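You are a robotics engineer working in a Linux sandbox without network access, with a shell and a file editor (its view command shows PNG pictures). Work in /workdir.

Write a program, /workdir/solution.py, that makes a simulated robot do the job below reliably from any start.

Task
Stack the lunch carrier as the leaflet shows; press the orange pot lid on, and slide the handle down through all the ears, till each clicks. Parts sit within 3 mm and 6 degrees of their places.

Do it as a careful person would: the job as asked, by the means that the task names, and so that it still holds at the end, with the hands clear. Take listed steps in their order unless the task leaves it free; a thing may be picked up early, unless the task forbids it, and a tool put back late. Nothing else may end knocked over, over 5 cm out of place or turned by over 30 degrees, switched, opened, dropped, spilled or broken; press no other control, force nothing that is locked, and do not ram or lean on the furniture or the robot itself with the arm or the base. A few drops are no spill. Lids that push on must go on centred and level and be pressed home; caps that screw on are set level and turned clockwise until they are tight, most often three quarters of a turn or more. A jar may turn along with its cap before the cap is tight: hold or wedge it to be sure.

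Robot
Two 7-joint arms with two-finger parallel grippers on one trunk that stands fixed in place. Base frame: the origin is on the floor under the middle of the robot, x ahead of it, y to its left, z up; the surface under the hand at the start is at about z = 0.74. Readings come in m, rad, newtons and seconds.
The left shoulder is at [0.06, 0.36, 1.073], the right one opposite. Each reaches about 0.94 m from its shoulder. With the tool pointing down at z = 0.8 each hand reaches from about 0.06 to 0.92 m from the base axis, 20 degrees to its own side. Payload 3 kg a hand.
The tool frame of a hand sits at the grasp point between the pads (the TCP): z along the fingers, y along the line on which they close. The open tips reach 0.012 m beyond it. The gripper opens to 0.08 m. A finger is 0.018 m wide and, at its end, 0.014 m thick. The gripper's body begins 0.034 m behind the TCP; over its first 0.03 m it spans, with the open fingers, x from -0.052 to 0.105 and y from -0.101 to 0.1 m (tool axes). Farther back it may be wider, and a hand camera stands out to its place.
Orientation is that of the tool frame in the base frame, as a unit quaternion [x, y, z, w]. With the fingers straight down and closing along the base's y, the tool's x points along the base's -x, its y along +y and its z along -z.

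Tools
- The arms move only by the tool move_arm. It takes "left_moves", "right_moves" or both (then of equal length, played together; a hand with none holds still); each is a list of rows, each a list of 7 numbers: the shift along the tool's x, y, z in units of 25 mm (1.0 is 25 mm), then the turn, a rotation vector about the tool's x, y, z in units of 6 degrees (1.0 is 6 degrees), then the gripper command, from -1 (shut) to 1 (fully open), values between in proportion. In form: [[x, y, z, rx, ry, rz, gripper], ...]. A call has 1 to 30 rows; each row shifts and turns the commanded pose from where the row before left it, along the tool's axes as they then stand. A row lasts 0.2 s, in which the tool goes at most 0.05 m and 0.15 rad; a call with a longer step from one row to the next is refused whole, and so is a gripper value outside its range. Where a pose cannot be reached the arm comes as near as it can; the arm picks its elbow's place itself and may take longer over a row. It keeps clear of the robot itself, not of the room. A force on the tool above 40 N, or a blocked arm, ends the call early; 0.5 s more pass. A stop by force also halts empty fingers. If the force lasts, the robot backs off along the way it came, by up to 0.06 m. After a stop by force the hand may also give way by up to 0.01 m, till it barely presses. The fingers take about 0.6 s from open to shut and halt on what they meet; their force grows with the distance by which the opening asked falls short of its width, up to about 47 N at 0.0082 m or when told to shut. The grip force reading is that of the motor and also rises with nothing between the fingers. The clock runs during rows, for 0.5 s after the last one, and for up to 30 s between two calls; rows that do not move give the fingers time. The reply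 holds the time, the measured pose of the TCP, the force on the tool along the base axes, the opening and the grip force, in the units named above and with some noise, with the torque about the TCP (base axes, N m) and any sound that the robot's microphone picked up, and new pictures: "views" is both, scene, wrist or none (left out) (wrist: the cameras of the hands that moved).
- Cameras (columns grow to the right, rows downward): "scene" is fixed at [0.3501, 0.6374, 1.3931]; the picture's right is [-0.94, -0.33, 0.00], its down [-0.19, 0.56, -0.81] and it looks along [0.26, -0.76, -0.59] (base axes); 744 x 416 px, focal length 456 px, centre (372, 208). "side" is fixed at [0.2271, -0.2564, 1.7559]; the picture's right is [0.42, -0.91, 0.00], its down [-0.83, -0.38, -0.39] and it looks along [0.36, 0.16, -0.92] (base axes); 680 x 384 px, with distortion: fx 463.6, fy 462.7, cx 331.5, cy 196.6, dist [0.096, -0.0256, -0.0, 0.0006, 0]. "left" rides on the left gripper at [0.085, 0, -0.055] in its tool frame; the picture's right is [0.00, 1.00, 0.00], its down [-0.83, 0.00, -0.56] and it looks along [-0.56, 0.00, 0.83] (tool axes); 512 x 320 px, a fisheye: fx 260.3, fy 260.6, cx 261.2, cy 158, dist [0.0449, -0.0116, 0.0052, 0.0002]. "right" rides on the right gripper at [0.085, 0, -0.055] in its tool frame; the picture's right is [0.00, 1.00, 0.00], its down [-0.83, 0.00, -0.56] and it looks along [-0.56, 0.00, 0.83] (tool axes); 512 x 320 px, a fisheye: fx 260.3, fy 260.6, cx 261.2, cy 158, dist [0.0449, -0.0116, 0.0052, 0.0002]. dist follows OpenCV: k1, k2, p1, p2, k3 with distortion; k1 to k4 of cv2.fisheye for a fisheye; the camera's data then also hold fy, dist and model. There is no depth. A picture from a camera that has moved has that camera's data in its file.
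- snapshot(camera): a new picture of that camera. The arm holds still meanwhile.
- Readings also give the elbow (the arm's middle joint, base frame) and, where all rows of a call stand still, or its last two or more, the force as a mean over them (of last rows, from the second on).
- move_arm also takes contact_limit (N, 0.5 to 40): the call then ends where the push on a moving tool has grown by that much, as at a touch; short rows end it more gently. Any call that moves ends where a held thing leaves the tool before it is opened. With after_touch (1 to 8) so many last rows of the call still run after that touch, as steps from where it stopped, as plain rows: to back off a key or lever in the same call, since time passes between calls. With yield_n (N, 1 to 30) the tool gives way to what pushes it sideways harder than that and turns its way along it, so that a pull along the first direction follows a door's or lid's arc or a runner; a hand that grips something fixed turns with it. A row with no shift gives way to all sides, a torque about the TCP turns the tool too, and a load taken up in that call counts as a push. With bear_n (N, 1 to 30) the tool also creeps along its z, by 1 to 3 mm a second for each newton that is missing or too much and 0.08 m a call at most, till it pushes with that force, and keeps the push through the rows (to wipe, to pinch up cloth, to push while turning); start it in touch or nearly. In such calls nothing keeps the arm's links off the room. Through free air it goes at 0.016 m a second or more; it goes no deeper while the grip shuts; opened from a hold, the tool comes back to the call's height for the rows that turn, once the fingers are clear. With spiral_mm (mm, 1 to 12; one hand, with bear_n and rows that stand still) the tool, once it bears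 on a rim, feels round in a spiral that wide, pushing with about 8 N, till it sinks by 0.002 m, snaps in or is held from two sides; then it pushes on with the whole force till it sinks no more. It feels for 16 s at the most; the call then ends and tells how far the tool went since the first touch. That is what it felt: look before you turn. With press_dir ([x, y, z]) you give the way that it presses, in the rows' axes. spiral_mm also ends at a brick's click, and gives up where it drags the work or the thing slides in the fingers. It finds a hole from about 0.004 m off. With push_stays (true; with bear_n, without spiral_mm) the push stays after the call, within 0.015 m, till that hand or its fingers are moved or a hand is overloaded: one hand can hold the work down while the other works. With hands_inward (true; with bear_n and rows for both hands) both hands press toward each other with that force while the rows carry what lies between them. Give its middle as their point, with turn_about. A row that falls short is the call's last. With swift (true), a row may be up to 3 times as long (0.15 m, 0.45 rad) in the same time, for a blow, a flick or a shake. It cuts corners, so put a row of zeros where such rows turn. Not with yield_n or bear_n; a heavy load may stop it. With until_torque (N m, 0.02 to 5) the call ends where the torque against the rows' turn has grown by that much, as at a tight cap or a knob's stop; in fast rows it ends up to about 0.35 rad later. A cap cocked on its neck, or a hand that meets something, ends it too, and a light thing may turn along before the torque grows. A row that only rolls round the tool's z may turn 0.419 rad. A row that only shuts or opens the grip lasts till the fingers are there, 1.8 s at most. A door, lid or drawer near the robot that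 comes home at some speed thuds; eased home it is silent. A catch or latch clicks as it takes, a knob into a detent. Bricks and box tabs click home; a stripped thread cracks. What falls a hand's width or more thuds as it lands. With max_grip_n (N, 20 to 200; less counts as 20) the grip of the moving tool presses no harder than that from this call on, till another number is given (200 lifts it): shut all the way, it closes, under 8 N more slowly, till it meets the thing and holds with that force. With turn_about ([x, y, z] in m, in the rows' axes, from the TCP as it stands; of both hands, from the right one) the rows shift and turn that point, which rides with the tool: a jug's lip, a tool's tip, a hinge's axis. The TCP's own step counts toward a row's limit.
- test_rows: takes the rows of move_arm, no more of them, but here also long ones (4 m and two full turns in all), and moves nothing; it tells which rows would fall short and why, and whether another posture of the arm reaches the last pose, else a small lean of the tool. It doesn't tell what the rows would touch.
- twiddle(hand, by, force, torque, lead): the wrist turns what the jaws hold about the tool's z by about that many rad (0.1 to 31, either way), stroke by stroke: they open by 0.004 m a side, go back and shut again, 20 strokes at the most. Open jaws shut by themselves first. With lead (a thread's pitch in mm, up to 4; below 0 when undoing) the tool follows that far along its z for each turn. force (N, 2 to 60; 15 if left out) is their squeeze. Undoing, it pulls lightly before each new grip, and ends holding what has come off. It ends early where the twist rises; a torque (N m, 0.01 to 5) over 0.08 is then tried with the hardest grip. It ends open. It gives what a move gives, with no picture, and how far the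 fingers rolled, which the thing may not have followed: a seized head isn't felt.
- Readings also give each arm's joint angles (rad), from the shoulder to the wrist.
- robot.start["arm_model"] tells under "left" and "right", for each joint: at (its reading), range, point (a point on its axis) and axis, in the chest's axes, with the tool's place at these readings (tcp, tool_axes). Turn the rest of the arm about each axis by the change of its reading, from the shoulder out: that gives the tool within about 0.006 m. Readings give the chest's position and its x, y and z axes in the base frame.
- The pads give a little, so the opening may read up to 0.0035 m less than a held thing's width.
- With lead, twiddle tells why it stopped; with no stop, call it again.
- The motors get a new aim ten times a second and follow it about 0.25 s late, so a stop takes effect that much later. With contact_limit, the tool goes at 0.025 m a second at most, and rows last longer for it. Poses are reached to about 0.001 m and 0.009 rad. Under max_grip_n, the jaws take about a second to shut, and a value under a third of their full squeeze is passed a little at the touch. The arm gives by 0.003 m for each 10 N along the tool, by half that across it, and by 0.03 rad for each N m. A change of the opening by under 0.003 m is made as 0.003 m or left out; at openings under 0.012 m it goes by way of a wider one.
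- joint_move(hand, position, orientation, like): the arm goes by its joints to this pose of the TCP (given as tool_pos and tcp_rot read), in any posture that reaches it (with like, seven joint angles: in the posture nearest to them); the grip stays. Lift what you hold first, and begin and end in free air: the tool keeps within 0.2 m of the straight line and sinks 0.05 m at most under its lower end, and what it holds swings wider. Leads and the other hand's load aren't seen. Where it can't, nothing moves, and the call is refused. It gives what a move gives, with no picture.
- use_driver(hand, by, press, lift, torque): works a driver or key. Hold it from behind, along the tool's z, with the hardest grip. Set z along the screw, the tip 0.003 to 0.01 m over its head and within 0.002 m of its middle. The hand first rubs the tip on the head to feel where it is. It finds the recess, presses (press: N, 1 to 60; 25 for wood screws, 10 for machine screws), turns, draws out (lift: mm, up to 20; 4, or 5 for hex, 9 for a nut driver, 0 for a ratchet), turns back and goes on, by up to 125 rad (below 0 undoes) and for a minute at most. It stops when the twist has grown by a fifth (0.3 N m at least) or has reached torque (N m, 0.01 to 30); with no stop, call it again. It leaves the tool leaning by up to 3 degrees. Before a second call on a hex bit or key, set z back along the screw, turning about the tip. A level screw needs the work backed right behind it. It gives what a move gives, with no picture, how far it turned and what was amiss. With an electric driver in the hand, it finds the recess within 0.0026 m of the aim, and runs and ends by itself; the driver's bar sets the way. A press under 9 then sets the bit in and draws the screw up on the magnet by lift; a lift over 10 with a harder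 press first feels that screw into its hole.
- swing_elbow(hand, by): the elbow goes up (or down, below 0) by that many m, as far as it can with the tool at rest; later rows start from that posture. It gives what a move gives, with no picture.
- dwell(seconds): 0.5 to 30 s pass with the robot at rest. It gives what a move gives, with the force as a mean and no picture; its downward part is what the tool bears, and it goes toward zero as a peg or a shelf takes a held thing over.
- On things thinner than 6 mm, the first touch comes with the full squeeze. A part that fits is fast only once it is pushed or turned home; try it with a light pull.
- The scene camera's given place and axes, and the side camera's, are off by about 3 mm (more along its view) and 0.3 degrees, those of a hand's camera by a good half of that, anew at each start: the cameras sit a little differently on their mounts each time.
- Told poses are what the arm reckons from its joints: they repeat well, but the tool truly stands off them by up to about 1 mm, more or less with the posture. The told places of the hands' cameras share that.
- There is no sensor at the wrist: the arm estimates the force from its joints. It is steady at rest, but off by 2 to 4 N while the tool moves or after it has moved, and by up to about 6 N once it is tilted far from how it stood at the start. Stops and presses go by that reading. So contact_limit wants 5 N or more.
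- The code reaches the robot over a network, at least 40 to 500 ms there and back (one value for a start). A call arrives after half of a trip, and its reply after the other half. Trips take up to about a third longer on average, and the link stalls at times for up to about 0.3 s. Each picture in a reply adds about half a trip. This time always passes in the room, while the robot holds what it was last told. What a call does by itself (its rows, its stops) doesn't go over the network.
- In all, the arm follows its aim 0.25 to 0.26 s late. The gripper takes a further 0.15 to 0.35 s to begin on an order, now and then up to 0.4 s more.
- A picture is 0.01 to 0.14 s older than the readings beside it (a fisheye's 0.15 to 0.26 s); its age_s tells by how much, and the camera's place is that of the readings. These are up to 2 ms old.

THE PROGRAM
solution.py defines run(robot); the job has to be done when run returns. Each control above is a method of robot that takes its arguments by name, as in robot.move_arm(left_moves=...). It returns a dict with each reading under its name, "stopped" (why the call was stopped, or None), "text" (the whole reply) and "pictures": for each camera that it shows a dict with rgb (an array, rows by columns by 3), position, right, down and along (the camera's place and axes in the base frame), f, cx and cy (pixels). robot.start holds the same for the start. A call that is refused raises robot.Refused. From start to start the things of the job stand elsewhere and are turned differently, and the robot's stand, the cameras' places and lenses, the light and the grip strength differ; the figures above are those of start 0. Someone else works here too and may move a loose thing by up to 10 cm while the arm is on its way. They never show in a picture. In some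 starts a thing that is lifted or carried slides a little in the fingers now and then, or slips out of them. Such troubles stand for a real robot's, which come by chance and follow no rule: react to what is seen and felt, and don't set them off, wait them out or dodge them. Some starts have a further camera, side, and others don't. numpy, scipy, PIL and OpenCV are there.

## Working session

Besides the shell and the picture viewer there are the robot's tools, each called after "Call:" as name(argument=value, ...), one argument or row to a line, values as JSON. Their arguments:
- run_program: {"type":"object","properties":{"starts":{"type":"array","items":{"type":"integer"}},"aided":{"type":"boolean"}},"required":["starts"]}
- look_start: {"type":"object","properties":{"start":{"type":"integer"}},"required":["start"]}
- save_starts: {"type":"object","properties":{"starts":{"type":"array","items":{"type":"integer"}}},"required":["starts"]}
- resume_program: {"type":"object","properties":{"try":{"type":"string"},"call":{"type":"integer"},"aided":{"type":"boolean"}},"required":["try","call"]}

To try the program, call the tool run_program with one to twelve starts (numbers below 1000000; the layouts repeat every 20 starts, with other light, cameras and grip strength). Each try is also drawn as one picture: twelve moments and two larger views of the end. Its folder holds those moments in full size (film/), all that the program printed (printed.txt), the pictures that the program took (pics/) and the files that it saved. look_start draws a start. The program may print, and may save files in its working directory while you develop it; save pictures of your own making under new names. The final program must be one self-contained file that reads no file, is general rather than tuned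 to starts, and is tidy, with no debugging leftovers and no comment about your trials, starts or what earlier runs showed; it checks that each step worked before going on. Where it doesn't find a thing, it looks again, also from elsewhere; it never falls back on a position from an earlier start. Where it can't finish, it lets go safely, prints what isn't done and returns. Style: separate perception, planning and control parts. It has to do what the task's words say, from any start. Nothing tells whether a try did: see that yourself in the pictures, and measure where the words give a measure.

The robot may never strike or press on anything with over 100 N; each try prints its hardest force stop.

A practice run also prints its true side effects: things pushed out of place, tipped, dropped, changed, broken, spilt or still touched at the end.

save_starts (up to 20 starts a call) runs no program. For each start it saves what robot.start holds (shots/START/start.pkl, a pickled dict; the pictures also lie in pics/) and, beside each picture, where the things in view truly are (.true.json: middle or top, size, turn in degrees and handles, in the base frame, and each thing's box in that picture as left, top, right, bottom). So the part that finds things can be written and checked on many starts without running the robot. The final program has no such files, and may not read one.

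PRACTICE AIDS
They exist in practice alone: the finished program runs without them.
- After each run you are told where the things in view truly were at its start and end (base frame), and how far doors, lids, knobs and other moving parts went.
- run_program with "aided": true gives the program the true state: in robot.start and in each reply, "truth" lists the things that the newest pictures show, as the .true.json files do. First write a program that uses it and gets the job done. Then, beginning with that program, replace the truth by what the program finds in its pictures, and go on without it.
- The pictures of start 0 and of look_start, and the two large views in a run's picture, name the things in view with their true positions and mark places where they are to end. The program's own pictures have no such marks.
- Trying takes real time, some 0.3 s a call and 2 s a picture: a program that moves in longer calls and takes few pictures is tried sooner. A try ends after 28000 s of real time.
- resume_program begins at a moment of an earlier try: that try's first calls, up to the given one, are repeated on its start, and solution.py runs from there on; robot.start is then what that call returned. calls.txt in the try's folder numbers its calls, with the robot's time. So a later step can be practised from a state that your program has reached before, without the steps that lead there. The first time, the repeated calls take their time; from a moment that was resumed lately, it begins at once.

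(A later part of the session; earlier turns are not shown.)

View /workdir/tmp/scene_0.png

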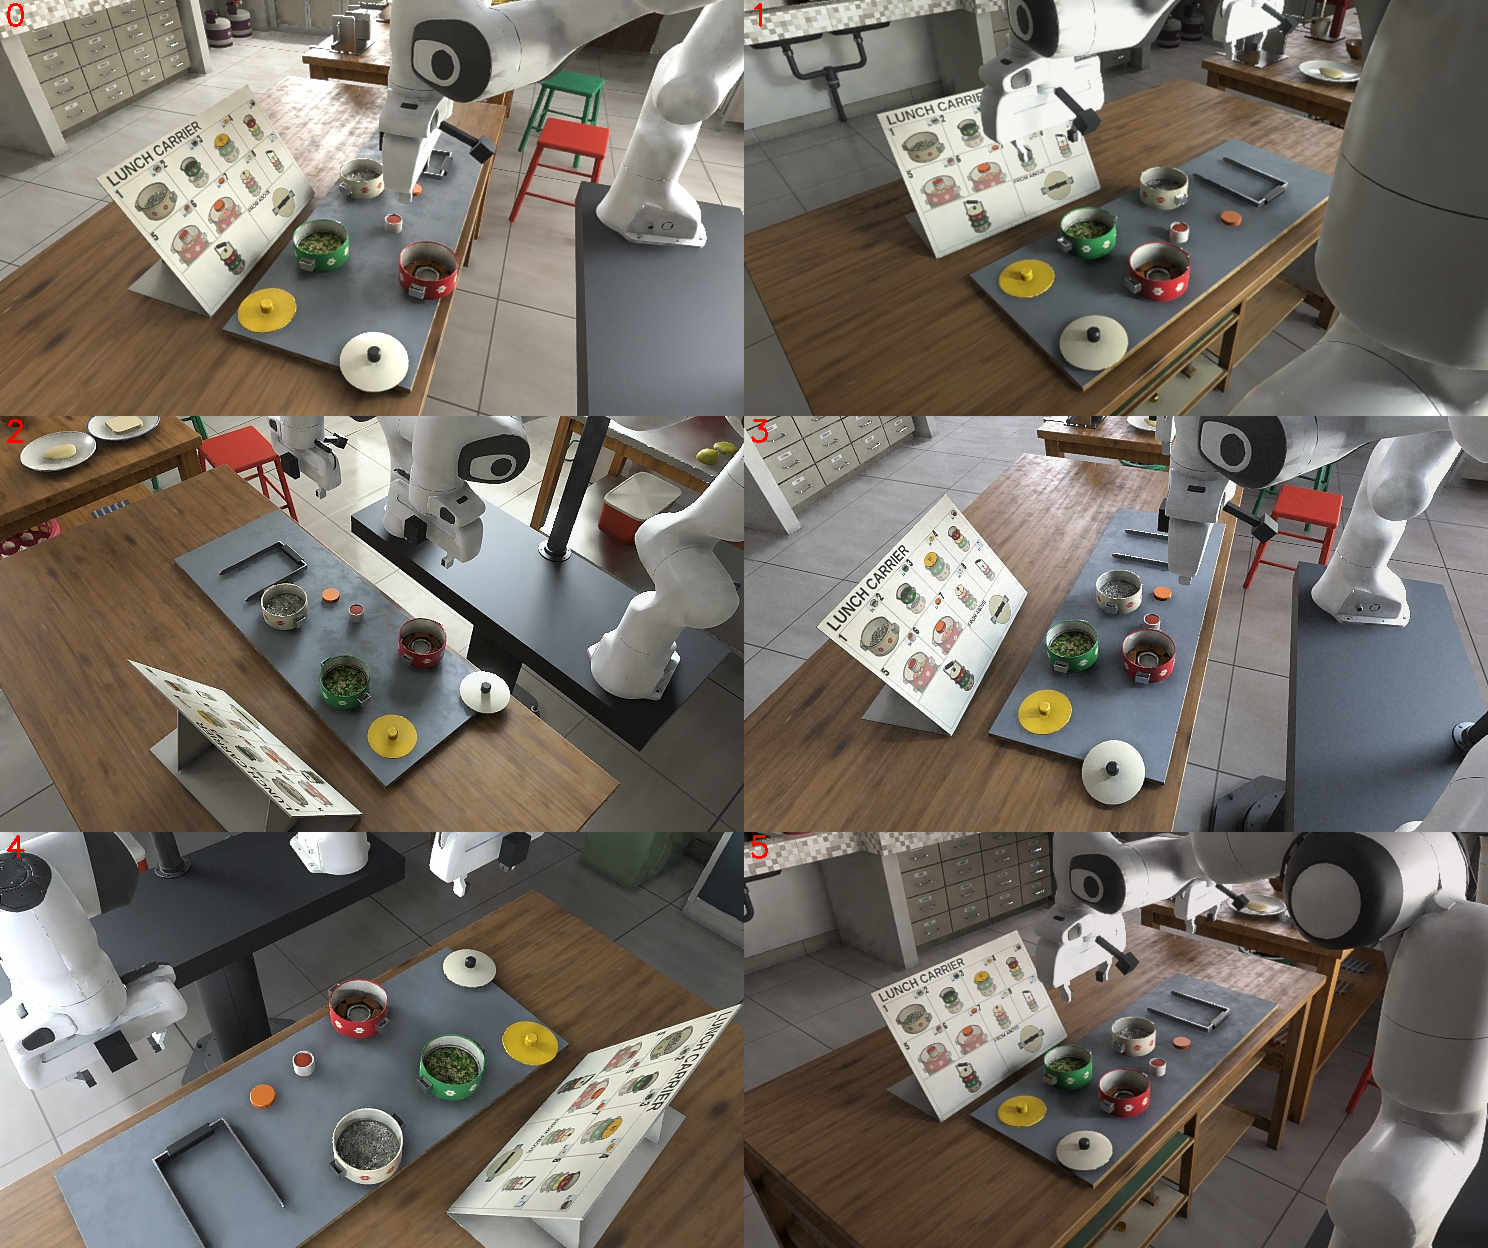

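View /workdir/tmp/side_0.png

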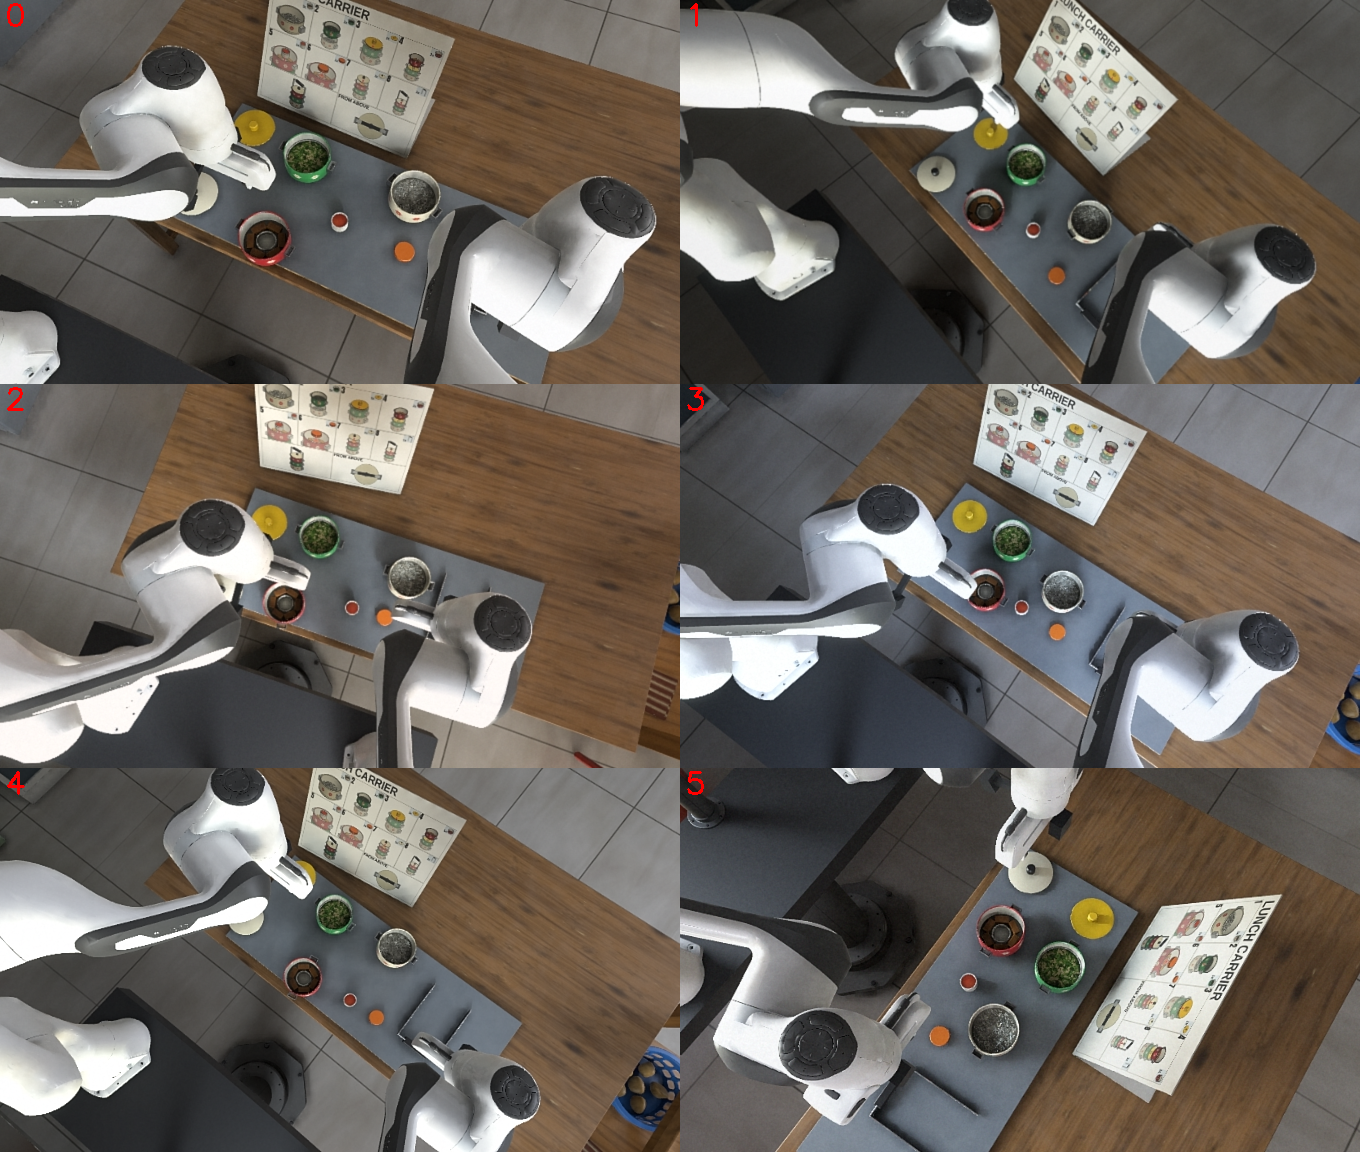

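```bash
cd /workdir; cat > lib_dev.py <<'E'
import numpy as np
from scipy.spatial.transform import Rotation as Rot
def pose(r,h): return np.array(r[h+'_tool_pos']), Rot.from_quat(r[h+'_tcp_rot']).as_matrix()
def down(yaw):
    return Rot.from_euler('z',yaw,degrees=True).as_matrix()@np.diag([-1.,1,-1])
def rows_to(p0,R0,p1,R1,g,step=0.04,astep=0.13):
    rv=Rot.from_matrix(R0.T@R1).as_rotvec()
    n=int(max(1,np.ceil(np.linalg.norm(p1-p0)/step),np.ceil(np.linalg.norm(rv)/astep)))
    rows=[];R=R0
    for i in range(n):
        rows.append([*(R.T@(p1-p0)/n/0.025),*(rv/n/np.radians(6)),g]);R=R@Rot.from_rotvec(rv/n).as_matrix()
    return [[float(x) for x in r] for r in rows]
class A:
    def __init__(s,robot): s.robot=robot; s.r=robot.start; s.g={'left':1,'right':1}
    def go(s,h,p,R,views='none',g=None,step=0.04,**kw):
        if g is not None: s.g[h]=g
        p0,R0=pose(s.r,h)
        rows=rows_to(p0,R0,np.array(p,float),R,s.g[h],step)
        while rows:
            a={h+'_moves':rows[:30]}; rows=rows[30:]
            if not rows and views!='none': a['views']=views
            s.r=s.robot.move_arm(**a,**kw)
            if s.r['stopped']: break
        p1,R1=pose(s.r,h)
        print(h,'err',np.round((p1-p)*1000,1),np.round(np.degrees(Rot.from_matrix(R1@R.T).as_rotvec()),2),s.r['stopped'],'t',s.r['time'],'F',s.r[h+'_ft_force'],'op',s.r[h+'_opening'],s.r[h+'_grasp_force'])
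        return s.r
    def snap(s,c):
        s.r=s.robot.snapshot(camera=c); return s.r['pictures'][c]
def campose(target,dist,yaw,pitch):
    """tool pose so that the camera looks at target; pitch: tool tilt about its y"""
    R=down(yaw)@Rot.from_euler('y',pitch,degrees=True).as_matrix()
    al=R@np.array([-0.56,0,0.828])
    c=np.array(target)-al*dist
    return c-R@np.array([0.085,0,-0.055]),R
E
cat lib_dev.py > solution.py; cat >> solution.py <<'E'
def run(robot):
    a=A(robot)
    # start 1: leaflet centre 0.911,0.154,0.873
    c=np.array([0.90,0.154,0.88])
    p,R=campose(c,0.30,-4,-25); print(p)
    a.go('left',p,R); a.snap('left')
    for dy,dz in [(0.1,0.04),(0,0.04),(-0.1,0.04),(-0.1,-0.04),(0,-0.04),(0.1,-0.04)]:
        p,R=campose(c+[dz*0.6,dy,dz],0.20,-4,-15); print(p)
        a.go('left',p,R); a.snap('left')
    print(a.r['text'])
    a.go('left',[0.5,0.3,1.05],down(0))
    for t in [(0.468,0.104,0.79),(0.531,-0.029,0.77)]:
        for pitch in (0,25):
            p,R=campose(t,0.2,0,pitch); print(p)
            a.go('left',p,R); a.snap('left')
    a.go('left',[0.5,0.3,1.05],down(0))
    for t in [(0.656,-0.118,0.79),(0.49,-0.308,0.76),(0.62,-0.308,0.76)]:
        for pitch in (0,25):
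            p,R=campose(t,0.2,0,pitch); print(p)
            a.go('right',p,R); a.snap('right')
E
```

```text
(no output)
```

Call:
run_program(
  starts=[1],
  aided=true,
)

```text
start 1: the program crashed; ended at 2 s after 2 calls; force stops 0; side effects: none; picture: runs/002_start1/film.png
truly, at the start (base frame, m): cream rice tin middle [0.656, -0.118, 0.779], turned -10.0 degrees; green vegetable tin middle [0.646, 0.122, 0.779], turned -90.0 degrees; yellow inner lid middle [0.647, 0.277, 0.761], turned -90.0 degrees; red tempeh tin middle [0.468, 0.104, 0.779], turned -95.0 degrees; sambal pot middle [0.531, -0.029, 0.766], turned 118.0 degrees; cream top lid middle [0.442, 0.287, 0.768], turned 143.0 degrees; orange pot lid middle [0.492, -0.159, 0.757], turned 143.0 degrees; strap handle middle [0.569, -0.308, 0.76], turned -90.0 degrees; lunch carrier leaflet middle [0.911, 0.154, 0.873], turned -94.0 degrees; grey work board middle [0.56, -0.078, 0.746], turned -90.0 degrees
truly, at the end (base frame, m): cream rice tin middle [0.656, -0.118, 0.779], turned -10.0 degrees; green vegetable tin middle [0.646, 0.122, 0.779], turned -90.0 degrees; yellow inner lid middle [0.647, 0.277, 0.761], turned -90.0 degrees; red tempeh tin middle [0.468, 0.104, 0.779], turned -95.0 degrees; sambal pot middle [0.531, -0.029, 0.766], turned 118.0 degrees; cream top lid middle [0.442, 0.287, 0.768], turned 143.0 degrees; orange pot lid middle [0.492, -0.159, 0.757], turned 143.0 degrees; strap handle middle [0.569, -0.308, 0.76], turned -90.0 degrees; lunch carrier leaflet middle [0.911, 0.154, 0.873], turned -94.0 degrees; grey work board middle [0.56, -0.078, 0.746], turned -90.0 degrees
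[0.74342442 0.16494883 1.02020261]
left err [-0.3 -0.1  0.4] [ 0.12 -0.07  0.27] None t 1.6 F [0.3, 0.1, 0.2] op 0.08 0.0
[0.86942788 0.25781605 1.01984328]
Traceback (most recent call last):
  File "solution.py", line 43, in run
    a.go('left',p,R); a.snap('left')
    ~~~~^^^^^^^^^^^^
  File "solution.py", line 17, in go
    p0,R0=pose(s.r,h)
          ~~~~^^^^^^^
  File "solution.py", line 3, in pose
    def pose(r,h): return np.array(r[h+'_tool_pos']), Rot.from_quat(r[h+'_tcp_rot']).as_matrix()
                                   ~^^^^^^^^^^^^^^^
KeyError: 'left_tool_pos'
```

```bash
cd /workdir; sed -i "s/s.r=s.robot.snapshot(camera=c); return s.r\['pictures'\]\[c\]/r=s.robot.snapshot(camera=c); s.last_snap=r; return r['pictures'][c]/" lib_dev.py solution.py; sed -i "s/    print(a.r\['text'\])/    print(a.r['text']); print(a.last_snap.keys(), a.last_snap['text'])/" solution.py; ls runs/* ; cat runs/002_start1/calls.txt
```

```text
calls.txt
film
film.png
pics
printed.txt
solution.py
1 1.6 s move_arm
2 1.8 s snapshot
```

Call:
run_program(
  starts=[1],
  aided=true,
)

```text
start 1: the program ran to its end; ended at 41 s after 36 calls; force stops 0; side effects: none; picture: runs/003_start1/film.png
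truly, at the start (base frame, m): cream rice tin middle [0.656, -0.118, 0.779], turned -10.0 degrees; green vegetable tin middle [0.646, 0.122, 0.779], turned -90.0 degrees; yellow inner lid middle [0.647, 0.277, 0.761], turned -90.0 degrees; red tempeh tin middle [0.468, 0.104, 0.779], turned -95.0 degrees; sambal pot middle [0.531, -0.029, 0.766], turned 118.0 degrees; cream top lid middle [0.442, 0.287, 0.768], turned 143.0 degrees; orange pot lid middle [0.492, -0.159, 0.757], turned 143.0 degrees; strap handle middle [0.569, -0.308, 0.76], turned -90.0 degrees; lunch carrier leaflet middle [0.911, 0.154, 0.873], turned -94.0 degrees; grey work board middle [0.56, -0.078, 0.746], turned -90.0 degrees
truly, at the end (base frame, m): cream rice tin middle [0.656, -0.118, 0.779], turned -10.0 degrees; green vegetable tin middle [0.646, 0.122, 0.779], turned -90.0 degrees; yellow inner lid middle [0.647, 0.277, 0.761], turned -90.0 degrees; red tempeh tin middle [0.468, 0.104, 0.779], turned -95.0 degrees; sambal pot middle [0.531, -0.029, 0.766], turned 118.0 degrees; cream top lid middle [0.442, 0.287, 0.768], turned 143.0 degrees; orange pot lid middle [0.492, -0.159, 0.757], turned 143.0 degrees; strap handle middle [0.569, -0.308, 0.76], turned -90.0 degrees; grey work board middle [0.56, -0.078, 0.746], turned -90.0 degrees
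0.5, -1.0] op 0.08 0.0
[0.82142788 0.15781605 0.93984328]
left err [ 0.4  0.1 -0.6] [-0.16  0.06 -0.07] None t 11.8 F [-0.7, -1.5, -0.1] op 0.08 0.0
[0.82142788 0.25781605 0.93984328]
left err [ 0.3 -0.4 -0.1] [-0.25  0.06 -0.19] None t 13.4 F [0.1, -1.1, 0.2] op 0.08 0.2
time: 13.4
left_tool_pos: [0.8217, 0.2574, 0.9397]
left_tcp_rot: [0.036, 0.991, -0.007, 0.13]
left_ft_force: [0.1, -1.1, 0.2]
left_ft_torque: [0.06, -0.16, -0.03]
left_opening: 0.08
left_grasp_force: 0.2
left_joint angles: [0.099, 0.695, 0.045, 1.47, -0.061, 0.717, 0.099]
left_elbow: [0.324, 0.33, 1.263]
right_tool_pos: [0.6157, -0.3102, 1.0717]
right_tcp_rot: [0.0, 1.0, 0.0, 0.0]
right_ft_force: [-0.6, -0.5, -0.3]
right_ft_torque: [-0.01, -0.02, 0.14]
right_opening: 0.08
right_grasp_force: 0.0
right_joint angles: [0.082, 0.03, 0.009, 2.03, 0.0, 1.08, 0.091]
right_elbow: [0.152, -0.3519, 1.386]
left joints allow a turn about the tool's z of: [4.189, -2.269]
chest position: [-0.0, -0.0002, 1.0729]
chest axes: [[1.0, 0.0, 0.0], [0.0, 1.0, 0.0001], [0.0, -0.0001, 1.0]]
dict_keys(['stopped', 'text', 'taken', 'truth', 'pictures']) taken
left err [-0.6 -1.7 -1. ] [ 0.34 -0.11  0.23] None t 16.2 F [2.2, 1.3, 0.1] op 0.08 0.0
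[0.441  0.104  0.9006]
left err [0.9 0.7 1.3] [-0.11  0.34  0.23] None t 19.2 F [-0.4, -0.2, -0.2] op 0.08 0.0
[0.49027127 0.104      0.90164833]
left err [-0.6 -0.7  0.3] [-0.19 -0.18 -0.31] None t 21.1 F [-0.3, 0.2, 1.0] op 0.08 0.1
[ 0.504  -0.029   0.8806]
left err [-0.1 -0.1 -0.4] [0.34 0.   0.11] None t 23.0 F [2.3, 0.1, 0.6] op 0.08 0.0
[ 0.55327127 -0.029       0.88164833]
left err [ 0.5 -0.1  0.4] [ 0.04 -0.18 -0.36] None t 24.9 F [0.1, -0.8, 2.6] op 0.08 0.1
left err [-2.1  0.7 -1.1] [-0.11  0.11  0.46] None t 27.9 F [0.4, -0.3, -0.4] op 0.08 0.1
[ 0.629  -0.118   0.9006]
right err [0.1 0.2 0.8] [-0.11  0.   -0.11] None t 30.0 F [-0.8, -0.8, 1.0] op 0.08 0.1
[ 0.67827127 -0.118       0.90164833]
right err [-0.3  0.2 -0.2] [0.14 0.07 0.09] None t 32.0 F [-1.6, -0.5, 0.8] op 0.08 0.1
[ 0.463  -0.308   0.8706]
right err [ 0.5 -0.4 -0.6] [ 0.23 -0.34 -0.11] None t 34.6 F [-0.7, 0.6, -0.2] op 0.08 0.0
[ 0.51227127 -0.308       0.87164833]
right err [-0.1  0.   0.4] [-0.14  0.54 -0.09] None t 36.5 F [-0.9, 0.0, -0.2] op 0.08 0.1
[ 0.593  -0.308   0.8706]
right err [-0.2  1.2  0.2] [-0.23 -0.11  0.23] None t 38.3 F [-0.8, -0.6, 0.6] op 0.08 0.0
[ 0.64227127 -0.308       0.87164833]
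right err [-0.1 -0.3  0.8] [ 0.39 -0.29  0.15] None t 40.1 F [-1.3, -0.7, 0.8] op 0.08 0.1
```

```bash
cd /workdir; ls runs/003_start1/pics | grep png; cat > mont.py <<'E'
import sys,cv2,numpy as np
# usage: mont.py out cols scale rot files...
out,cols,sc,rot=sys.argv[1],int(sys.argv[2]),float(sys.argv[3]),int(sys.argv[4])
ims=[]
for f in sys.argv[5:]:
    im=cv2.imread(f)
    if rot: im=im[::-1,::-1]
    im=cv2.resize(im,None,fx=sc,fy=sc,interpolation=cv2.INTER_CUBIC if sc>1 else cv2.INTER_AREA)
    cv2.putText(im,f.split('/')[-1][:-4],(3,14),0,0.5,(0,255,255),1)
    ims.append(im)
H=max(i.shape[0] for i in ims);W=max(i.shape[1] for i in ims)
ims=[cv2.copyMakeBorder(i,0,H-i.shape[0],0,W-i.shape[1],0) for i in ims]
while len(ims)%cols: ims.append(np.zeros_like(ims[0]))
cv2.imwrite(out,np.vstack([np.hstack(ims[j:j+cols]) for j in range(0,len(ims),cols)]))
E
python3 mont.py tmp/a.png 2 1.7 1 $(ls runs/003_start1/pics/*left.png | sed -n 1,6p)
```

```text
000_left.png
000_right.png
000_scene.png
000_side.png
002_left.png
004_left.png
007_left.png
009_left.png
011_left.png
014_left.png
016_left.png
020_left.png
022_left.png
024_left.png
027_left.png
031_right.png
033_right.png
035_right.png
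038_right.png
040_right.png
042_right.png
```

View /workdir/tmp/a.png

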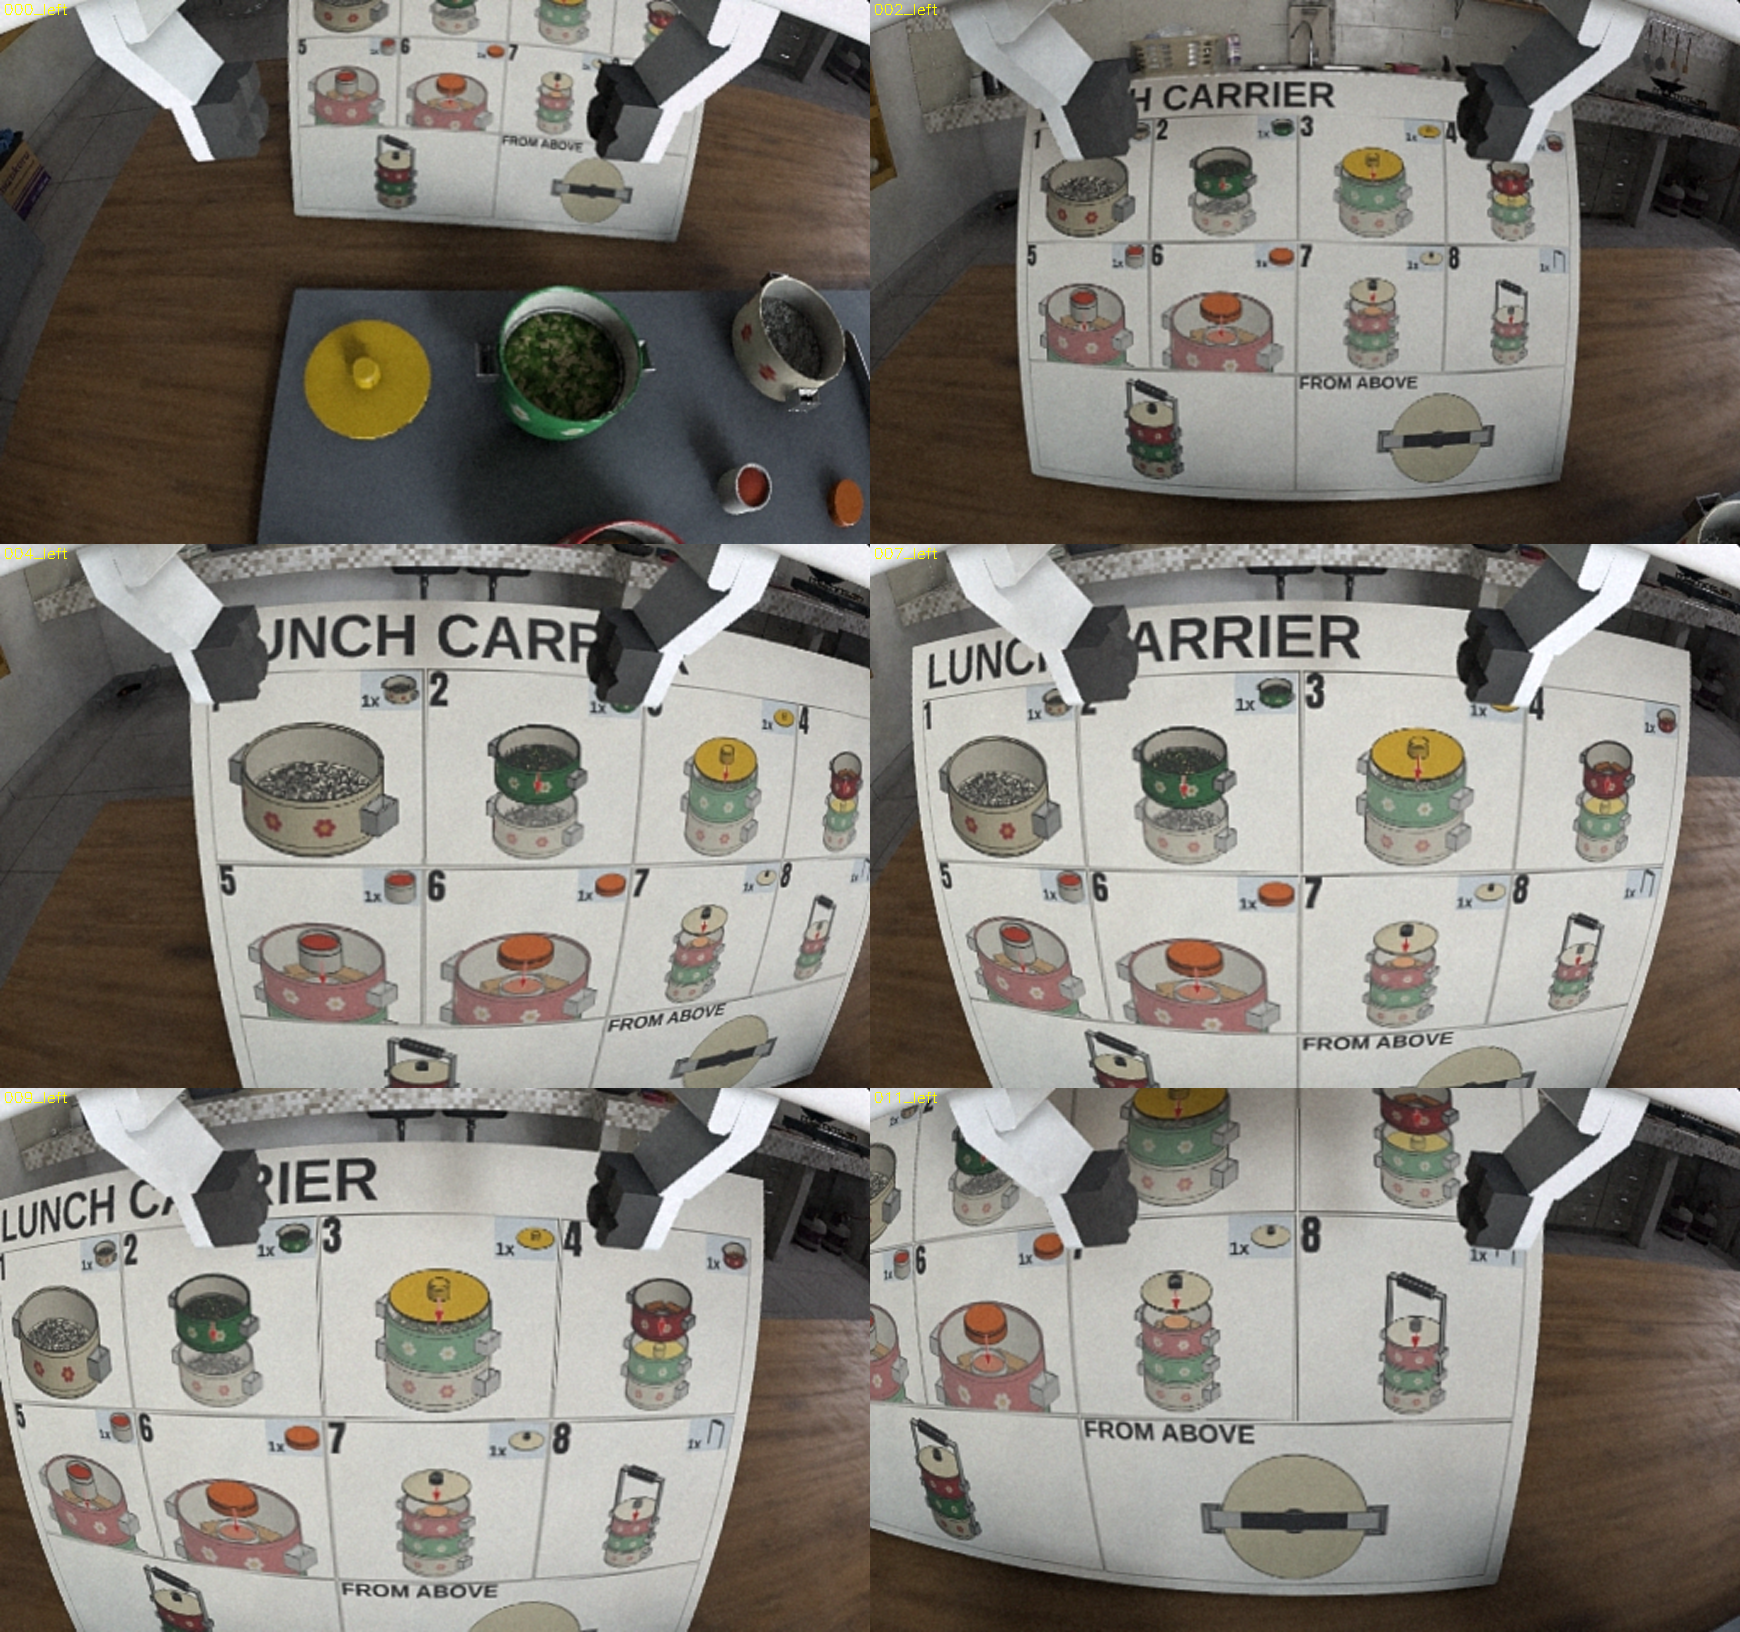

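```bash
cd /workdir; P=runs/003_start1/pics; python3 mont.py tmp/a.png 2 1.7 1 $P/020_left.png $P/022_left.png $P/024_left.png $P/027_left.png $P/031_right.png $P/033_right.png;  python3 mont.py tmp/b.png 2 1.7 1 $P/035_right.png $P/038_right.png $P/040_right.png $P/042_right.png
```

```text
(no output)
```

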